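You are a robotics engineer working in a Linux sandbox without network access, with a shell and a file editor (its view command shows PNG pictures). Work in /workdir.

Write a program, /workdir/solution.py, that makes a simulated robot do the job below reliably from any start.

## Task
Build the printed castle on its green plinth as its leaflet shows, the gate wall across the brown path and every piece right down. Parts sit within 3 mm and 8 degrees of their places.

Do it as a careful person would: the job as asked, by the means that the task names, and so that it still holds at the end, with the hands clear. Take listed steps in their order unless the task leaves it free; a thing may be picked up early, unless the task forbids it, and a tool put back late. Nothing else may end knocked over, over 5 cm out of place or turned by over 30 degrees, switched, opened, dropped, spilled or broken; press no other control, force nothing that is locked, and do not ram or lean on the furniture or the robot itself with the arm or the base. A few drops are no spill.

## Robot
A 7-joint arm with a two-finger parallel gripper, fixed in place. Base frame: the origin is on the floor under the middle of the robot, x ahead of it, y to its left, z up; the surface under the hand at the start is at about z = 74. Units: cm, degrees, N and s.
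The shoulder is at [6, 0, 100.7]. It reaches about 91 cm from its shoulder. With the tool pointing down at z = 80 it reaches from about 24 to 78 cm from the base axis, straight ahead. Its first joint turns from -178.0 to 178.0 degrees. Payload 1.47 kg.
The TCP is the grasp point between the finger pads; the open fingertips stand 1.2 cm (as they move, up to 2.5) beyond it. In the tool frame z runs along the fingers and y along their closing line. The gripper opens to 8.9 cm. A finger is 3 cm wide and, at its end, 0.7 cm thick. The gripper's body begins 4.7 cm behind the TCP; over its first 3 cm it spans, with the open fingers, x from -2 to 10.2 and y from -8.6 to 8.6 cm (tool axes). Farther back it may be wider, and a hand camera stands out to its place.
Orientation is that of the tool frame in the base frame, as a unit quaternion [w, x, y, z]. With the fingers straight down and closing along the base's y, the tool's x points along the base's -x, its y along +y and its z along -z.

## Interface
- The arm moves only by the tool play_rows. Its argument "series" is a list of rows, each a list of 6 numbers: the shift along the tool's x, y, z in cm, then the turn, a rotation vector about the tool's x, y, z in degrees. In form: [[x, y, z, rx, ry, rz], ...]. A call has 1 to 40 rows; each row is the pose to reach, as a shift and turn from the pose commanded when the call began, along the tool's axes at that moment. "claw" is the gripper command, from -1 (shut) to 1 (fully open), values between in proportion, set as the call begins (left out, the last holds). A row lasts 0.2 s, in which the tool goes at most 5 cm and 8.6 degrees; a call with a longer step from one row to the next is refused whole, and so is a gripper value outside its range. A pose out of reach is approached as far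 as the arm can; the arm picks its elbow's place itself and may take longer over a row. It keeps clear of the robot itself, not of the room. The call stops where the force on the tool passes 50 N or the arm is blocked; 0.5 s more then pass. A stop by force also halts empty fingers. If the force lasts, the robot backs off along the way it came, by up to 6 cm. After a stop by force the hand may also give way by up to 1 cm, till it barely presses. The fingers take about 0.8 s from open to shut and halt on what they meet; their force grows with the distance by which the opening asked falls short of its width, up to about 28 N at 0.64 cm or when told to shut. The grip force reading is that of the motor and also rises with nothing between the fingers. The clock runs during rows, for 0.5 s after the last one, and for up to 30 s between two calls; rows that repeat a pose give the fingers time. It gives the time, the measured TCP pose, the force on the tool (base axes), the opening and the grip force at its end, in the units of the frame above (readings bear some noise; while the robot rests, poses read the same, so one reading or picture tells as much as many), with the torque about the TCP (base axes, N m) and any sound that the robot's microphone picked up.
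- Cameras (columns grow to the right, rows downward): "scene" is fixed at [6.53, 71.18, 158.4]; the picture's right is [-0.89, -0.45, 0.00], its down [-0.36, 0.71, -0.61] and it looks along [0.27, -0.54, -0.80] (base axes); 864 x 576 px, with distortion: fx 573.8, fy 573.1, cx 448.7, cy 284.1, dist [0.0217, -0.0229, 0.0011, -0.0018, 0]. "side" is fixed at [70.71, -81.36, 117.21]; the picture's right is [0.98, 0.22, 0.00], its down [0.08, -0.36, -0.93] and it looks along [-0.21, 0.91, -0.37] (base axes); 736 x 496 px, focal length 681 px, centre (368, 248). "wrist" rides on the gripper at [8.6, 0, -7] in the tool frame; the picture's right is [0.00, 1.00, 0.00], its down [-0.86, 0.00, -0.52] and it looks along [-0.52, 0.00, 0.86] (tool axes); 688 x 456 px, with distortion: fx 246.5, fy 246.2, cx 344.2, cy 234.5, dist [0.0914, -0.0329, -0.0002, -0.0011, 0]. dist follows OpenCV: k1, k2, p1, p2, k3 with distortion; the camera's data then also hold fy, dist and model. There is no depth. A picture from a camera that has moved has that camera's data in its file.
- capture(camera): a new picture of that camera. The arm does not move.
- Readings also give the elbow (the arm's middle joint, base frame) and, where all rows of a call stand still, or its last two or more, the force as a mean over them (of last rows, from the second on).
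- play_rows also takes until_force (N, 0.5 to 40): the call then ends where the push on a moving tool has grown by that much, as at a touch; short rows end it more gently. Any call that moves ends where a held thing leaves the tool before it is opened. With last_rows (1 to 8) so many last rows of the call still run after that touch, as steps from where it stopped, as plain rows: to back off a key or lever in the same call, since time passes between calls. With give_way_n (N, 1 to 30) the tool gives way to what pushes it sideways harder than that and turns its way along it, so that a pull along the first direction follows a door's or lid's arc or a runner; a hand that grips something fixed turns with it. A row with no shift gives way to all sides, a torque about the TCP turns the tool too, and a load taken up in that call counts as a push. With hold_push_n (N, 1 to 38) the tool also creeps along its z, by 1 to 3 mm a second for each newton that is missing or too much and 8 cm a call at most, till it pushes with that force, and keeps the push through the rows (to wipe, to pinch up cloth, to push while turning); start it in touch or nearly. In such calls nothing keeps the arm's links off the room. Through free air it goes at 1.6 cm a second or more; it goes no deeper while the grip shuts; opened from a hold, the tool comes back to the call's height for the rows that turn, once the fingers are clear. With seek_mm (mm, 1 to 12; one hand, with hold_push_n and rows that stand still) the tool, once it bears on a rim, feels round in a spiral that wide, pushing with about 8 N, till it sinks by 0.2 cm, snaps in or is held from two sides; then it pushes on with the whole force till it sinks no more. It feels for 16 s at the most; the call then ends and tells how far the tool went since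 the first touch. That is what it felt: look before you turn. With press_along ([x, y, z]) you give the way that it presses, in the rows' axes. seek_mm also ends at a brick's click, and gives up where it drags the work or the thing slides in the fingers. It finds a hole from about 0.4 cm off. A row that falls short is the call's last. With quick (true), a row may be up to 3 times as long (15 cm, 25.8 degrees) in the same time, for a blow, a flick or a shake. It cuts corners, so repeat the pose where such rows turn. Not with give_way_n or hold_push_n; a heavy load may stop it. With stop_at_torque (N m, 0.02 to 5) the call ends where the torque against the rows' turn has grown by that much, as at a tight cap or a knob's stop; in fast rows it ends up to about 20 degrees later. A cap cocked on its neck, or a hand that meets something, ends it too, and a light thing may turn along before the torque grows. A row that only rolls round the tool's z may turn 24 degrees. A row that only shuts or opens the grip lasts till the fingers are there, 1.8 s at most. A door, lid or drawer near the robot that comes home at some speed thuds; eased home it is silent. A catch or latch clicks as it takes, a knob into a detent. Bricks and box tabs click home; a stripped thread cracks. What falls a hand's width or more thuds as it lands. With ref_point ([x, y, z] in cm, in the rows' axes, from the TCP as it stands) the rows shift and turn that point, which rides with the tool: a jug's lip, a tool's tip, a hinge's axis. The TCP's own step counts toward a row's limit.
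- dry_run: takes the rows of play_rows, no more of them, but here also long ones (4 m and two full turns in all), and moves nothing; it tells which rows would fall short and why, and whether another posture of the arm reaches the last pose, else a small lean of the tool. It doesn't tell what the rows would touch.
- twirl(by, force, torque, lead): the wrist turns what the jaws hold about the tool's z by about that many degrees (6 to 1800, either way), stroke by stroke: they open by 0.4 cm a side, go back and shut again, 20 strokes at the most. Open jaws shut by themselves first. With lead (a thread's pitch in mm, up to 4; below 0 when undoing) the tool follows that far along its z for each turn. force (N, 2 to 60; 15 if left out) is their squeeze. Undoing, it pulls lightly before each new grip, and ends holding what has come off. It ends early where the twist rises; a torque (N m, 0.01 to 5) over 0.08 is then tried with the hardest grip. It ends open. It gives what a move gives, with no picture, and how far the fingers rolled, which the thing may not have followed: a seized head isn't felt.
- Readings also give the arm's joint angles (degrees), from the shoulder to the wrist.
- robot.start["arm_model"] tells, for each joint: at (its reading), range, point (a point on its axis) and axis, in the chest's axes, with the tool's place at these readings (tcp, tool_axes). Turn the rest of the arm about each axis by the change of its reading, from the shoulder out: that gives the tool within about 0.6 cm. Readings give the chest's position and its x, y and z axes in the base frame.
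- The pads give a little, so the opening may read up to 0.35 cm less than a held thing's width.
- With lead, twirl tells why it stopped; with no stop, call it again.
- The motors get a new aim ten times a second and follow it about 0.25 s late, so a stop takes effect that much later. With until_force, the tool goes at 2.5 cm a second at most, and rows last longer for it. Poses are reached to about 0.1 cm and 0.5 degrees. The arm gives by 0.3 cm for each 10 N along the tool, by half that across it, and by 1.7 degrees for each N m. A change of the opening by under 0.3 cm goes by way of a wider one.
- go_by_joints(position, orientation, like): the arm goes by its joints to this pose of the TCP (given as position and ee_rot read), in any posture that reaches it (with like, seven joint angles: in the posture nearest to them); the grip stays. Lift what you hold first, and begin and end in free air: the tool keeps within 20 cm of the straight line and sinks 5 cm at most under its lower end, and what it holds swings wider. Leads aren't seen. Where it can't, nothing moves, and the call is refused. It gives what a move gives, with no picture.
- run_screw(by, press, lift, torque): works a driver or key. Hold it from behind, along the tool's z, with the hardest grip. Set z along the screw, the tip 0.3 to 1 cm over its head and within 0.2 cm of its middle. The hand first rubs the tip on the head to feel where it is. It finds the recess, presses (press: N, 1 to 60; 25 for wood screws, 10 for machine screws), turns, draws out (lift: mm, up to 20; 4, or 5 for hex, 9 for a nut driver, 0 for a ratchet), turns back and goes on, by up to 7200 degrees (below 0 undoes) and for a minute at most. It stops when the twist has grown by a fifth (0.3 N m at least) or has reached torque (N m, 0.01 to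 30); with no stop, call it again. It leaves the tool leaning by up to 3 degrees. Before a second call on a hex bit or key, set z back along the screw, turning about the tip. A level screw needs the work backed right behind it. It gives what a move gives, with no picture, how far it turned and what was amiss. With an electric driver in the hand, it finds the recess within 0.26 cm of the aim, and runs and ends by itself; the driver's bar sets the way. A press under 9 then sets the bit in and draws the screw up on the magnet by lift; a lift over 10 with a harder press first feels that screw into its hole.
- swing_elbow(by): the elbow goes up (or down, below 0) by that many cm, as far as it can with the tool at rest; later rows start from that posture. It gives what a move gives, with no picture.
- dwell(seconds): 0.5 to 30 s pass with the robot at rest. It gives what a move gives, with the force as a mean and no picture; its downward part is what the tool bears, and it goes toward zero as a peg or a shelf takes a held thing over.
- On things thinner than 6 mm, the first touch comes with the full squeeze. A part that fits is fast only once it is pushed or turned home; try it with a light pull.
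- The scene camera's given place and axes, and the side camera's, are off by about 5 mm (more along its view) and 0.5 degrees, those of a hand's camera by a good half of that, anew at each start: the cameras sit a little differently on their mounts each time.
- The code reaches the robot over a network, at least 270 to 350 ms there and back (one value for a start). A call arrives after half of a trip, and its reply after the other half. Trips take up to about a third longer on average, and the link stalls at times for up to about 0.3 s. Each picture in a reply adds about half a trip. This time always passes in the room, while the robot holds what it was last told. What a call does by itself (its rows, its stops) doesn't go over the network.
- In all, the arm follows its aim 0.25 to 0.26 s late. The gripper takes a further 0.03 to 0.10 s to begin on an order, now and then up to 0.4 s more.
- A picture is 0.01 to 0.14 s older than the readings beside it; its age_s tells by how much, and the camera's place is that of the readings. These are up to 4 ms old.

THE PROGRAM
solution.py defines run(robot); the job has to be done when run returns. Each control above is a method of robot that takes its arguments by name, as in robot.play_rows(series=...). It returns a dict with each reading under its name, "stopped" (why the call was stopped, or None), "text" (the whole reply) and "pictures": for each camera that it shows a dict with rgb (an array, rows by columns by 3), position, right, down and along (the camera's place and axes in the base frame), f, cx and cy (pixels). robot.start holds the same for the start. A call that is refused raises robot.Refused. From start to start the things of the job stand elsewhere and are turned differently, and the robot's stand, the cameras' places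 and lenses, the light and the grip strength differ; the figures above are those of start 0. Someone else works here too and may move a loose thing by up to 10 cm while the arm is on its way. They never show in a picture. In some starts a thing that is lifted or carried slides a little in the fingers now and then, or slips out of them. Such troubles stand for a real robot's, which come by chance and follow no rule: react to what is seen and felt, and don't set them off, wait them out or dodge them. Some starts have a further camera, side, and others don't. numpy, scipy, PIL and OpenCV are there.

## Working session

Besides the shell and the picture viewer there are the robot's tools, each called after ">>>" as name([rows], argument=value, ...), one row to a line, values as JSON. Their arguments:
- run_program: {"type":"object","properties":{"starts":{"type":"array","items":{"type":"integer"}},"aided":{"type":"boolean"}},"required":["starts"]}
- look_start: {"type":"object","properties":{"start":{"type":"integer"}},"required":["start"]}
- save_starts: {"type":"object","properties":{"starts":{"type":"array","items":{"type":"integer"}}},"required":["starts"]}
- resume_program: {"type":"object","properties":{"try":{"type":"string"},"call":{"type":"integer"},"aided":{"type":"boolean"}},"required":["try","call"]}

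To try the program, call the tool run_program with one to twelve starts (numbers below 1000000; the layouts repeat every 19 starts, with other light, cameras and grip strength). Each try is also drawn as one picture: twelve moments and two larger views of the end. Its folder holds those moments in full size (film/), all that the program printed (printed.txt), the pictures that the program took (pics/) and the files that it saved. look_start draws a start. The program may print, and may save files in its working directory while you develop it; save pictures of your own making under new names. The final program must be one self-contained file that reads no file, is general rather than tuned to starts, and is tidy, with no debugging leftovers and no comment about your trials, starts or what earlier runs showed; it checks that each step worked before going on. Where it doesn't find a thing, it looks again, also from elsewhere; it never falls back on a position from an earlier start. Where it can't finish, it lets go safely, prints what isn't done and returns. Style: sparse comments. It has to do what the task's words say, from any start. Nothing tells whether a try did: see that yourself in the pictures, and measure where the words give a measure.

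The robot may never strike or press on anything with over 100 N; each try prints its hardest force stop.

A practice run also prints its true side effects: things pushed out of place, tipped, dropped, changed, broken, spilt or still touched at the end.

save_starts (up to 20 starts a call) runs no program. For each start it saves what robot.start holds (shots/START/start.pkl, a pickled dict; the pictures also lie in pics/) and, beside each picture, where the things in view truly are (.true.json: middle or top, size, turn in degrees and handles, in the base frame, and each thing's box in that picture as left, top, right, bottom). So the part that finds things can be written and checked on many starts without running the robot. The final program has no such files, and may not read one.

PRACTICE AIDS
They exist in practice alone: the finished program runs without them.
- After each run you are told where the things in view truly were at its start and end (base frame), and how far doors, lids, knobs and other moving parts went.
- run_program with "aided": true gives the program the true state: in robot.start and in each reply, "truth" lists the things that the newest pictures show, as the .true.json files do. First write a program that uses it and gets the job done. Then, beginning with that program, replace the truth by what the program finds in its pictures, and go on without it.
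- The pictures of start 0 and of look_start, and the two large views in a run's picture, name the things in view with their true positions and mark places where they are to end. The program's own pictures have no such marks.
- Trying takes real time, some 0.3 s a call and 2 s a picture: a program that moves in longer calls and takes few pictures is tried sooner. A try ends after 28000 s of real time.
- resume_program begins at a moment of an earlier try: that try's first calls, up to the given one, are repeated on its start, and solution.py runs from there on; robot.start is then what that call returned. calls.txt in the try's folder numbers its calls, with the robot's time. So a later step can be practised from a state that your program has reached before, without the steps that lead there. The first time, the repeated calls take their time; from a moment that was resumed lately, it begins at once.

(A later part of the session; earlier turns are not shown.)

```bash
cd /workdir; cat runs/024_start204/log.txt
```

```text
0 [0.12 0.   0.  ] [0.1  0.06 6.26] r[-0.  0.  0.] F[ 0. -0. -0.]
     [ 0.09 -0.01  4.25] r[-0.  0.  0.] F[-1. -0. -1.] t471.8
     [0.11 0.06 2.21] r[-0.  0.  0.] F[-0.  1. -2.] t473.7
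     [0.12 0.04 0.4 ] r[-0.  0.  0.] F[ 0. -0. -1.] t475.5
     [0.12 0.05 2.45] r[-0.  0.  0.] F[ 0. -0. -1.] t477.4
     [ 0.09 -0.03  4.46] r[-0.  0.  0.] F[ 0. -0. -0.] t479.2
     [0.12 0.05 6.48] r[-0.  0.  0.] F[-0. -1. -1.] t481.0
51.6, 89.9]
elbow: [19.29, 6.85, 126.61]
joints allow a turn about the tool's z of: [90.0, -290.0]
chest position: [-0.01, 0.01, 100.68]
chest axes: [[1.0, 0.0, 0.0], [0.0, 1.0, 0.0], [0.0, 0.0, 1.0]]
   edges 0.68
1 [-0.2  0.   0. ] [-0.18  0.01  6.33] r[-0.  0. -0.] F[ 1.  0. -0.]
     [-0.13 -0.02  4.29] r[-0.1 -0.1  0.1] F[ 2. -1. -0.] t487.5
     [-0.12 -0.01  2.31] r[0.3 0.2 0.1] F[3. 1. 0.] t489.4
     [-0.01 -0.03  0.57] r[0.1 0.  0.1] F[ 5. -1.  0.] t491.2
     [-0.13 -0.04  2.42] r[ 0.2  0.1 -0. ] F[ 3.  0. -1.] t493.1
     [-0.23 -0.03  4.52] r[ 0.1  0.  -0. ] F[ 1. -0. -1.] t495.0
     [-0.24 -0.09  6.5 ] r[-0.   0.1 -0. ] F[ 0. -0. -1.] t496.8
52.0, 89.4]
elbow: [19.42, 7.06, 126.26]
joints allow a turn about the tool's z of: [90.0, -290.0]
chest position: [-0.01, 0.01, 100.68]
chest axes: [[1.0, 0.0, 0.0], [0.0, 1.0, 0.0], [0.0, 0.0, 1.0]]
   edges 0.66
2 [0.1  0.25 0.  ] [0.09 0.17 6.21] r[-0.5  0.  -0.1] F[ 1. -2. -1.]
     [0.12 0.19 4.15] r[-0.4 -0.  -0.1] F[ 1. -2. -1.] t503.3
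     [0.13 0.15 2.27] r[-0.6 -0.  -0.2] F[-1. -1. -0.] t505.2
     [0.14 0.16 0.51] r[-0.6 -0.  -0.2] F[-0. -3.  1.] t507.0
     [0.18 0.17 2.32] r[-0.6 -0.  -0.1] F[ 0. -2. -1.] t508.8
     [0.15 0.2  4.34] r[-0.4 -0.  -0.1] F[ 1. -0. -2.] t510.7
     [0.2  0.24 6.38] r[-0.4 -0.  -0.1] F[-1. -1. -2.] t512.5
   edges 0.66
3 [0.45 0.   0.  ] [ 0.36 -0.    6.26] r[-0.4 -0.  -0.1] F[-1. -0. -0.]
     [0.4  0.02 4.22] r[-0.3  0.  -0. ] F[-1.  0. -1.] t519.0
     [ 0.31 -0.05  2.28] r[-0.3  0.1 -0. ] F[-3. -0. -1.] t521.0
     [ 0.26 -0.08  0.45] r[-0.4  0.1 -0.1] F[-2.  1. -0.] t522.8
     [ 0.38 -0.05  2.48] r[-0.4  0.1 -0. ] F[-2.  0. -1.] t524.6
     [ 0.34 -0.06  4.48] r[-0.4 -0.  -0. ] F[-1.  0. -2.] t526.5
     [ 0.4  -0.06  6.4 ] r[-0.3  0.  -0. ] F[-1. -0. -1.] t528.4
   edges 0.66
4 [0.1 0.  2. ] [0.09 0.05 6.2 ] r[ 0.2 -0.1  1.8] F[ 0. -0. -1.]
     [0.08 0.01 4.2 ] r[ 0.3 -0.   1.7] F[-2.  1. -0.] t534.9
     [ 0.05 -0.02  2.13] r[ 0.3 -0.   1.5] F[-0. -0. -1.] t536.8
     [ 0.04 -0.01  0.37] r[ 0.2 -0.1  1.4] F[0. 1. 1.] t538.6
     [ 0.07 -0.01  2.38] r[ 0.2 -0.1  1.5] F[-0.  0. -1.] t540.5
     [ 0.07 -0.01  4.37] r[ 0.2 -0.1  1.8] F[ 0.  0. -1.] t542.3
     [ 0.05 -0.05  6.43] r[ 0.2 -0.1  1.8] F[ 0.  0. -2.] t544.1
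   edges 0.62
5 [-0.2 -0.2  0. ] [-0.21 -0.25  6.25] r[ 0.3 -0.2  0. ] F[ 1.  2. -0.]
     [-0.16 -0.2   4.26] r[ 0.3 -0.2  0.1] F[2. 1. 0.] t550.6
     [-0.09 -0.2   2.22] r[ 0.4 -0.2  0. ] F[3. 2. 0.] t552.5
     [-0.03 -0.15  0.34] r[ 0.3 -0.2 -0. ] F[ 2.  1. -0.] t554.3
     [-0.1  -0.17  2.35] r[ 0.4 -0.4 -0. ] F[1. 2. 0.] t556.2
     [-0.16 -0.18  4.51] r[ 0.4 -0.4  0.1] F[-0.  0. -1.] t558.0
     [-0.16 -0.17  6.43] r[ 0.4 -0.4  0.1] F[-0.  0. -0.] t559.8
   edges 0.65
```

```bash
cd /workdir; ls dev dev/src; cat dev/mk.sh; wc -l dev/src/*.py; cat dev/src/a_head.py dev/src/e_arm.py
```

```text
dev:
base0.py
cal.pkl
dims.py
drop.py
e1.py
e2.py
e3.py
e4.py
e5.py
ed.py
found0.pkl
found1.pkl
found2.pkl
found3.pkl
found4.pkl
found5.pkl
found6.pkl
found7.pkl
found8.pkl
found9.pkl
geo.py
lib.py
mk.sh
src
src_v11
sum.sh
tr.sh
trace.py
view.py
x0.py
x1.py

dev/src:
a_head.py
b_parts.py
c_vision.py
d_search.py
d_tumbled.py
e_arm.py
f_plan.py
g_scene.py
h_build.py
#!/bin/bash
cd /workdir
cat dev/src/[a-y]_*.py dev/trace.py $1 > solution.py
python3 -m py_compile solution.py && wc -l solution.py
  114 dev/src/a_head.py
  222 dev/src/b_parts.py
  265 dev/src/c_vision.py
  270 dev/src/d_search.py
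  130 dev/src/d_tumbled.py
  138 dev/src/e_arm.py
  302 dev/src/f_plan.py
  306 dev/src/g_scene.py
  321 dev/src/h_build.py
 2068 total
"""Builds the printed castle on its plinth, step by step as its leaflet shows.

The hand camera finds the parts by colour and shape and measures them by fitting
their edges. Units are cm, degrees and N.
"""
import collections
import contextlib
import functools
import heapq
import itertools
from dataclasses import dataclass

import cv2
import numpy as np
from scipy import ndimage
from scipy.spatial import ConvexHull, cKDTree
from scipy.spatial.transform import Rotation

TABLE_Z = 74.0
FULL_OPENING = 8.87
UP = np.array([0.0, 0.0, 1.0])


# ---------------------------------------------------------------- geometry

def rot(vector):
    """Rotation matrix of a rotation vector in degrees."""
    return cv2.Rodrigues(np.radians(np.asarray(vector, float)))[0]


def rotvec(R):
    return Rotation.from_matrix(R).as_rotvec(degrees=True)


def angle_of(R):
    return float(np.linalg.norm(rotvec(R)))


def rot_z(angle):
    return rot([0, 0, angle])


def unit(v):
    return v / np.maximum(np.linalg.norm(v, axis=-1, keepdims=True), 1e-12)


def swing(a, b):
    """The least rotation that takes the direction a to b."""
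    axis = np.cross(a, b) + [1e-9, 0, 0]
    return rot(unit(axis) * np.degrees(np.arctan2(np.linalg.norm(axis), a @ b)))


def wrap(angle, period=360.0):
    return (angle + period / 2) % period - period / 2


def heading(v):
    return float(np.degrees(np.arctan2(v[1], v[0])))


def along(angle, length=1.0):
    return rot_z(angle)[:, 0] * length


class Pose:
    def __init__(self, R=None, t=(0, 0, 0)):
        self.R = np.eye(3) if R is None else R
        self.t = np.array(t, float)

    def __mul__(self, other):
        R = self.R @ other.R
        return Pose(1.5 * R - 0.5 * R @ R.T @ R, self.R @ other.t + self.t)  # kept orthonormal

    def __call__(self, points):
        return np.asarray(points, float) @ self.R.T + self.t

    def local(self, points):
        return (np.asarray(points, float) - self.t) @ self.R

    def inv(self):
        return Pose(self.R.T, -self.t @ self.R)

    def shifted(self, d):
        return Pose(self.R, self.t + d)

    def raised(self, dz):
        return self.shifted(UP * dz)

    def at_height(self, z):
        return self.raised(z - self.t[2])

    @property
    def yaw(self):
        return heading(self.R[:, 0] if abs(self.R[2, 0]) < 0.8 else np.cross(self.R[:, 1], UP))

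    @property
    def tilt(self):
        return float(np.degrees(np.arccos(np.clip(self.R[2, 2], -1, 1))))


def flat(x, y, z, yaw=0.0):
    return Pose(rot_z(yaw), [x, y, z])


def tool_axes(yaw, pitch=0.0):
    """Fingers down, the camera's side towards yaw; a positive pitch raises the camera."""
    return rot_z(yaw) @ np.diag([1.0, -1.0, -1.0]) @ rot([0, pitch, 0])


def tool_angles(R):
    yaw = heading(R[:, 1]) + 90
    return yaw, float(np.degrees(np.arctan2(R[:, 2] @ along(yaw), -R[2, 2])))


# ---------------------------------------------------------------- arm

class Trouble(Exception):
    """A step did not go as planned."""


class Slip(Trouble):
    """The held part has left the fingers."""


class Kinematics:
    """The arm's joints in the posture with the elbow up."""

    def __init__(self, start):
        model = start["arm_model"]
        chest = Pose(np.array(start["chest axes"], float).T, start["chest position"])
        self.at = np.array(model["at"], float)
        self.range = np.array(model["range"], float) + [9, -9]
        self.range[3] = 34, self.range[3, 1] + 4  # neither stretched nor folded right up
        self.range[5, 0] = 8  # the wrist never straightens
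        self.points = chest(model["point"])
        self.axes = np.array(model["axis"], float) @ chest.R.T
        self.axes /= np.linalg.norm(self.axes, axis=1)[:, None]
        self.tool = chest * Pose(np.array(model["tool_axes"], float).T, model["tcp"])
        self.shoulder = self.points[0]

    def forward(self, q):
        R, t, points, axes = np.eye(3), np.zeros(3), [], []
        for point, axis, turn in zip(self.points, self.axes, q - self.at):
            points.append(R @ point + t)
            axes.append(R @ axis)
            step = rot(axis * turn)
            t = t + R @ (point - step @ point)
            R = R @ step
        return Pose(R, t) * self.tool, np.array(points), np.array(axes)

    def azimuth(self, point):
        return heading(point - self.shoulder)

    def solve(self, goal, seed=None):
        """Joint angles for a tool pose, with a margin to all limits, or None."""
        if seed is None:
            az = self.azimuth(goal.t - 24 * goal.R[:, 2])
            seed = [az, 10, 0, 100, 0, 70, wrap(az - tool_angles(goal.R)[0])]
        q = np.array(seed, float)
        free = [0, 1, 3, 4, 5, 6]
        for _ in range(25):
            pose, points, axes = self.forward(q)
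            error = np.r_[goal.t - pose.t, 30 * cv2.Rodrigues(goal.R @ pose.R.T)[0].ravel()]
            if np.linalg.norm(error) < 0.1:
                return q if ((q > self.range[:, 0]) & (q < self.range[:, 1])).all() else None
            J = np.vstack([np.cross(axes, pose.t - points).T, 30 * axes.T])[:, free]
            step = np.degrees(np.linalg.solve(J.T @ J + np.eye(6), J.T @ error))
            q[free] += step * min(1.0, 30 / np.abs(step).max())
        return None


class Arm:
    def __init__(self, robot):
        self.robot = robot
        self.kin = Kinematics(robot.start)
        self.holding = 0.0  # the opening at which the fingers took hold
        self.read(robot.start)

    def read(self, reply):
        w, x, y, z = reply["ee_rot"]
        self.pose = Pose(Rotation.from_quat([x, y, z, w]).as_matrix(), reply["position"])
        self.joints = np.array(reply["joint angles"], float)
        self.opening = reply["opening"]
        self.force = np.array(reply["contact_force"], float)
        self.stopped = reply["stopped"]
        self.reply = reply

    def play(self, poses, opening=None, **options):
        """Runs through tool poses, one a row; returns why it stopped, or None."""
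        if opening is not None:
            options["claw"] = float(np.clip(2 * opening / FULL_OPENING - 1, -1, 1))
        poses = list(poses)
        while poses:
            back = self.pose.inv()
            rows = []
            for pose in poses[:40]:
                step = back * pose
                turn = rotvec(step.R)
                if np.linalg.norm(turn) > 160:
                    break
                rows.append([float(v) for v in (*step.t, *turn)])
            goal, poses = poses[len(rows) - 1], poses[len(rows):]
            try:
                self.read(self.robot.play_rows(series=rows, **options))
            except self.robot.Refused as why:
                raise Trouble(f"a move was refused ({why})") from why
            trace("play", len(rows), goal.t, self.pose.t - goal.t, options, self.reply)
            options.pop("claw", None)
            if self.holding and (self.opening < self.holding / 2
                                 or "left the tool" in (self.stopped or "")):
                self.holding = 0.0
                raise Slip("a part slipped out of the fingers")
            if self.stopped:
                return self.stopped
            miss = goal.inv() * self.pose
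            if np.linalg.norm(miss.t) > 1.5 or angle_of(miss.R) > 5:
                return "fell short"
        return None

    def line(self, start, goal, step):
        turn = rotvec(goal.R @ start.R.T)
        count = int(max(1, np.ceil(np.linalg.norm(goal.t - start.t) / step),
                        np.ceil(np.linalg.norm(turn) / 7.8)))
        return [Pose(rot(turn * s) @ start.R, start.t + (goal.t - start.t) * s)
                for s in np.arange(1, count + 1) / count]

    def move(self, *goals, step=4.5, settle=1, **options):
        poses = [self.pose]
        for goal in goals:
            poses += self.line(poses[-1], goal, step)
        return self.play(poses[1:] + poses[-1:] * settle, **options)

    def grip(self, opening, rows=3):
        return self.play([self.pose] * rows, opening)

    def jump(self, goal):
        """Goes by the joints to a pose in free air, into the elbow-up posture."""
        q = self.kin.solve(goal)
        if q is None:
            return False
        x, y, z, w = Rotation.from_matrix(goal.R).as_quat()
        try:
            self.read(self.robot.go_by_joints(
                position=[float(v) for v in goal.t], orientation=[float(v) for v in (w, x, y, z)],
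                like=[float(v) for v in q]))
        except self.robot.Refused as why:
            trace("refused", why)
            return False
        trace("jump", goal.t, q, self.reply)
        return np.abs(self.joints - q).max() < 45
```

```bash
cd /workdir; cat dev/src/h_build.py
```

```text
# ---------------------------------------------------------------- building

# Where a part that doesn't go down is tried next, in the plinth's frame.
NUDGES = [(0, 0), (0, 0), (0.2, 0), (-0.1, 0.17), (-0.1, -0.17), (-0.28, 0), (0.14, 0.24), (0.14, -0.24)]


class Builder(Scene):
    def __init__(self, robot):
        super().__init__(robot)
        self.doubts = []   # points round which things may not be as they were
        self.checked = []  # parts known not to get hemmed in

    def points_near(self, point, apart=None, things=None):
        points = skins(thing for thing in things or self.things if thing is not apart)
        return points[np.linalg.norm(points - point, axis=1) < 36]

    def seating(self, slot, held, points):
        """The cheapest of a part's equal poses in its slot, as (cost, pose in the plinth's frame)."""
        places = [slot.pose * Pose(rot_z(angle)) for angle in np.arange(0, 360, slot.kind.period)]
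        return min(((self.planner.place_cost(self.plinth.pose * place * held, slot.kind.width, points), place)
                    for place in places), key=lambda option: option[0])

    def direct_grasp(self, slot, parts, apart=None):
        """The best part and grasp with which to fill a slot at one go, or None."""
        near = {part: self.points_near(part.middle, apart or part) for part in parts}
        at_seat = {part: self.points_near(self.plinth.pose(slot.pose.t), apart or part) for part in parts}
        items = [(grasp.cost + np.linalg.norm(part.middle - self.plinth.middle) / 8, (part, grasp))
                 for part in parts for grasp in building_grasps(slot.kind)]
        return next(cheapest(items, lambda part, grasp: self.planner.pick_cost(part, grasp, near[part]),
                             lambda part, grasp: self.seating(slot, grasp.held, at_seat[part])[0]), None)

    def choices(self, slot):
        parts = sorted((part for part in self.loose if part.kind is slot.kind), key=lambda part: part.door)
        if slot.kind is WALL and any(other.gate and not other.part for other in self.slots):
            return parts[-1:] if slot.gate else parts[:-1]
        return parts

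    def pick(self, part, grasp):
        arm, name = self.arm, part.kind.name
        tool, way = part.pose * grasp.tool, grasp.way_in(part)
        clear = way * (part.levels[1] + 2.5 - lowest(tool, hand_boxes(grasp.opening, grasp.width)))
        self.planner.failures.append(tool)
        self.travel(tool.shifted(clear), grasp.opening)
        self.doubts.append(part.middle)
        if not self.confirm(part, [self.look()]):
            self.loose.remove(part)
            raise Trouble(f"the {name} wasn't where it had been")
        tool = part.pose * grasp.tool
        if np.linalg.norm((tool.t + clear - arm.pose.t)[:2]) > 0.3:
            arm.move(tool.shifted(clear))
        if arm.move(tool, until_force=5):
            arm.move(arm.pose.shifted(clear))
            raise Trouble(f"the fingers didn't get round the {name}")
        self.confirm(part, [self.look()])
        trace("miss", (part.pose * grasp.tool).local(arm.pose.t))
        before = arm.pose.inv() * part.pose
        arm.grip(0.0)
        if not -0.6 < arm.opening - grasp.width < 0.4 + grasp.width * np.radians(grasp.skew):
            arm.grip(grasp.opening)
            arm.move(arm.pose.shifted(clear))
            raise Trouble(f"the fingers didn't get hold of the {name}")
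        self.planner.failures.pop()
        self.loose.remove(part)
        self.held, arm.holding = part, arm.opening
        self.in_hand = grasp.held.inv().shifted((before.t - grasp.tool.inv().t) * [1, 0, 1])
        view = self.look()
        if grasp.skew:
            scan(part, [view], [], 0.3, grasp.skew)
        frame = Pose(rot_z(tool_angles(view.tool.R)[0]), part.middle)
        spin = 0 if part.kind is TURRET else 3
        motion, edges, _ = fit([part], [view], self.things, (0.2, 0.05, 0.02, 0.3, 0.3, spin), frame, (3, 3) + FINE)
        trace("gripped", edges, (view.tool.inv() * part.pose).t - self.in_hand.t, rotvec(motion.R))
        if edges > 0.5:
            self.in_hand = view.tool.inv() * part.pose
        self.doubts.pop()

    def release(self):
        self.held, self.arm.holding = None, 0.0
        self.arm.grip(min(self.arm.opening + RELEASE, FULL_OPENING))

    def lower(self, goal):
        """Lowers the held part till it bears, pushing harder if it halts early; True if it went right down."""
        arm = self.arm
        for force in (4, 8, 12):
            if not arm.move(goal.raised(-0.1 - 0.03 * force), until_force=force) and arm.force[2] < 2.5:
                arm.move(goal.raised(-1.2), step=0.15, until_force=force)
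            trace("push", force, arm.pose.t - goal.t, arm.force)
            if arm.pose.t[2] < goal.t[2] + 0.15:
                break
        return arm.pose.t[2] < goal.t[2] + 0.35

    def seat(self, slot):
        arm, part, kind = self.arm, self.held, slot.kind
        _, place = self.seating(slot, self.in_hand.inv(), self.points_near(self.plinth.pose(slot.pose.t)))
        support = max((other for other in self.castle
                       if np.linalg.norm((other.pose.t - self.plinth.pose(place.t))[:2]) < 1),
                      key=lambda other: other.levels[1], default=None)

        def goal():
            return self.plinth.pose * place * self.in_hand.inv()

        def lined_up(views):
            if not (self.measure_held(views[-1]) and self.measure_castle(views, support)):
                raise Trouble(f"the {slot.name} can't be lined up with its seat")
            error = (self.plinth.pose * place).inv() * part.pose
            trace("error", error.t, rotvec(error.R))
            return np.hypot(*error.t[:2]) < 0.08 and angle_of(error.R) < 1.0

        self.note_peaks()
        self.travel(self.planner.lifted(goal().raised(kind.depth + 2.5), self.load()))
        self.doubts.append(self.plinth.pose.t)
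        above = self.look()
        lined_up([above])
        for nudge in NUDGES:
            for _ in range(4):
                arm.move(goal().raised(kind.depth + 0.4), step=CARRY_STEP)
                if lined_up([above, self.look()]):
                    break
            shift = self.plinth.pose.R[:, :2] @ nudge
            if any(nudge):
                arm.move(arm.pose.shifted(shift))
            if self.lower(goal().shifted(shift)):
                break
            trace("NOTE stuck", slot.name, nudge)
            arm.move(arm.pose.at_height(goal().t[2] + kind.depth + 0.4), step=1.0)
        else:
            raise Trouble(f"the {slot.name} doesn't go down")
        part.pose, slot.part = self.plinth.pose * place, part
        self.release()
        arm.move(arm.pose.raised(0.5), arm.pose.raised(kind.depth + 4))
        if self.stays(part, [self.look()]):
            self.doubts.pop()
        else:
            trace("NOTE doubt", slot.name)

    def set_downs(self, part, move):
        """Places (as turns about the vertical and shifts) with room for a move, best first."""
        planner = self.planner
        points = skins(thing for thing in self.things if thing is not part)
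        room = cKDTree(points[:, :2]).query(self.spots[:, :2])[0] - part.kind.shape.radius
        radius = np.linalg.norm((self.spots - planner.kin.shoulder)[:, :2], axis=1)
        costs = abs(radius - 50) / 6 - np.minimum(room, 7) + np.linalg.norm(self.spots - part.pose.t, axis=1) / 30
        costs[room < 1] = np.inf
        items = []
        while len(items) < 200 and costs.min() < np.inf:
            spot = self.spots[costs.argmin()]
            items += [(costs.min(), (flat(*spot, yaw),)) for yaw in range(0, 360, 20)]
            costs[np.linalg.norm(self.spots - spot, axis=1) < 5] = np.inf
        tool = move.released * move.grasp.held
        return cheapest(items, lambda place: planner.place_cost(place * tool, move.grasp.width, points))

    def put_down(self, pose, settled):
        arm, part = self.arm, self.held
        self.travel((pose * self.in_hand.inv()).raised(2))
        self.measure_held(self.look())
        arm.move((pose * self.in_hand.inv()).raised(0.6))
        if not arm.move((pose * self.in_hand.inv()).raised(-1.2), until_force=2.5):
            self.spots = self.spots[np.linalg.norm((self.spots - pose.t)[:, :2], axis=1) > 8]
            raise Trouble(f"the {part.kind.name} didn't come down on the bench")
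        part.pose = settled
        self.loose.append(part)
        self.doubts.append(part.middle)
        self.release()

    def options(self, parts, things=None, apart=None):
        """Moves for which the hand can grip one of the parts, best first."""
        near = {part: self.points_near(part.middle, apart or part, things) for part in parts}
        pick_cost = functools.cache(lambda part, grasp: self.planner.pick_cost(part, grasp, near[part]))
        return cheapest([(move.cost, (part, move)) for part in parts for move in moves_for(part)],
                        lambda part, move: pick_cost(part, move.grasp))

    def leads_on(self, part, move, place):
        """Whether the next step could be taken with a part after a move."""
        then = Part(part.kind, place * move.settled)
        if move.left == 0:
            slot = next(slot for slot in self.slots if slot.kind is part.kind and not slot.part)
            return self.direct_grasp(slot, [then], part)
        return any(later.left < move.left
                   for _, _, later in itertools.islice(self.options([then], apart=part), 1))

    def shift(self, parts):
        """Sets one of the parts down where, and how, it is better to work with; False if it can't."""
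        tried, fallback = collections.Counter(), None
        for _, part, move in itertools.islice(self.options(parts), 3000):
            sort = part, move.left, round(tool_angles((move.released * move.grasp.held).R)[1] / 15)
            tried[sort] += 1
            if tried[sort] <= 2:
                for _, place in itertools.islice(self.set_downs(part, move), 12):
                    if self.leads_on(part, move, place):
                        return self.carry_out(part, move, place)
                    fallback = fallback or (part, move, place)
            if len(tried) > 8:
                break
        return bool(fallback) and self.carry_out(*fallback)

    def carry_out(self, part, move, place):
        trace("NOTE move", part.kind.name, part.pose, move.left, move.cost, tool_angles((part.pose * move.grasp.tool).R), tool_angles((place * move.released * move.grasp.held).R), place * move.released)
        standing = part.standing
        self.pick(part, move.grasp)
        self.put_down(place * move.released, place * move.settled)
        if standing:
            self.doubts.pop()
        return True

    def set_aside(self):
        """Puts the held part on a free spot of the bench."""
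        part = Part(self.held.kind, self.arm.pose * self.in_hand)
        part.pose = Pose(swing(part.pose.R[:, 2], UP) @ part.pose.R if part.pose.tilt < 35 else part.pose.R)
        rest = part.pose.shifted(-np.r_[part.middle[:2], part.levels[0]])
        grasp = Grasp(self.in_hand.inv(), self.in_hand.inv(), self.arm.opening, self.arm.opening, 0)
        for _, place in self.set_downs(self.held, Move(grasp, 0, 0, rest, rest)):
            return self.put_down(place * rest, place * rest)
        raise Trouble("there is no room on the bench")

    def hemmed_in(self, part):
        """Whether the growing castle would put a loose part out of reach."""
        if np.linalg.norm(part.middle - self.plinth.middle) > 32:
            return False
        index = max(n for n, slot in enumerate(self.slots) if slot.kind is part.kind)
        coming = [Part(slot.kind, self.plinth.pose * slot.pose) for slot in self.slots[:index]]
        now, later = (next(self.options([part], [self.plinth, *self.fixed, *more]), [np.inf])[0]
                      for more in (self.castle, coming))
        return later > max(now + 2, 4.5)

    def make_way(self):
        """Moves a loose part that would get hemmed in; False if there is none."""
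        for part in [part for part in self.loose if part not in self.checked]:
            moved = self.hemmed_in(part) and self.shift([part])
            self.checked.append(part)
            if moved:
                return True
        return False

    def free(self, parts):
        """Moves one of the parts or, failing that, a neighbour that is in the way."""
        if self.shift(parts):
            return
        for other in sorted(self.loose, key=lambda other: np.linalg.norm(other.middle - parts[0].middle))[:4]:
            rest = [thing for thing in self.things if thing is not other]
            if other not in parts and any(self.options(parts, rest)) and self.shift([other]):
                return
        raise Trouble(f"the {parts[0].kind.name} can't be gripped")

    def fill(self, slot):
        plan = self.direct_grasp(slot, self.choices(slot))
        if not plan:
            return self.free(self.choices(slot))
        cost, part, grasp = plan
        trace("STEP", slot.name, cost, part.pose, tool_angles(grasp.held.R), grasp.opening)
        self.pick(part, grasp)
        self.seat(slot)

    def step(self):
        """Does what comes next; True once the castle stands and has been looked over."""
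        slot = next((slot for slot in self.slots if not slot.part), None)
        if not len(self.bench):
            self.survey()
        elif self.held:
            self.set_aside()
        elif abs(self.arm.joints[2]) > 60:
            self.travel(self.parking())
            self.straighten()
        elif self.doubts or self.missing():
            point = self.doubts[-1] if self.doubts else self.plinth.pose.t
            self.doubts = [other for other in self.doubts if np.linalg.norm((other - point)[:2]) > 12]
            self.look_over(np.r_[point[:2], TABLE_Z + 2])
            if self.missing():
                raise Trouble(f"the {next(iter(self.missing())).name} isn't to be seen")
        elif fallen := [part for part in self.loose if not part.standing]:
            self.free(fallen)
        elif slot:
            if not self.make_way():
                self.fill(slot)
        else:
            self.look_over(self.plinth.pose.t)
            return all(slot.part for slot in self.slots)
        return False

    def build(self):
        most, idle = 0, 0
        while idle < 30:
            dump(self)
            try:
                if self.step():
                    return
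            except Slip:
                trace("TROUBLE slip", self.held.kind.name, self.arm.pose * self.in_hand)
                print(f"The {self.held.kind.name} has slipped out of the fingers.")
                self.doubts.append(self.arm.pose.t)
                self.held = None
            except Trouble as trouble:
                trace("TROUBLE", trouble)
                print(f"Setback: {trouble}.")
                idle += 3
            placed = len(self.castle)
            most, idle = max(most, placed), 0 if placed > most else idle + 1

    def withdraw(self):
        """Sets down what the hand holds and takes the hand away."""
        if self.held:
            with contextlib.suppress(Trouble):
                self.set_aside()
        if self.held:
            with contextlib.suppress(Trouble):
                self.arm.move(self.arm.pose.at_height(TABLE_Z + 2), until_force=2.5)
            self.release()
        try:
            self.travel(self.parking())
        except Trouble:
            self.arm.move(self.arm.pose.at_height(PARKING_Z))


def run(robot):
    builder = Builder(robot)
    restore(builder)
    try:
        builder.build()
    finally:
        builder.withdraw()
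    left = [slot.name for slot in builder.slots if not slot.part]
    print("Not in place: " + ", ".join(left) + "." if left else "The castle stands.")
```

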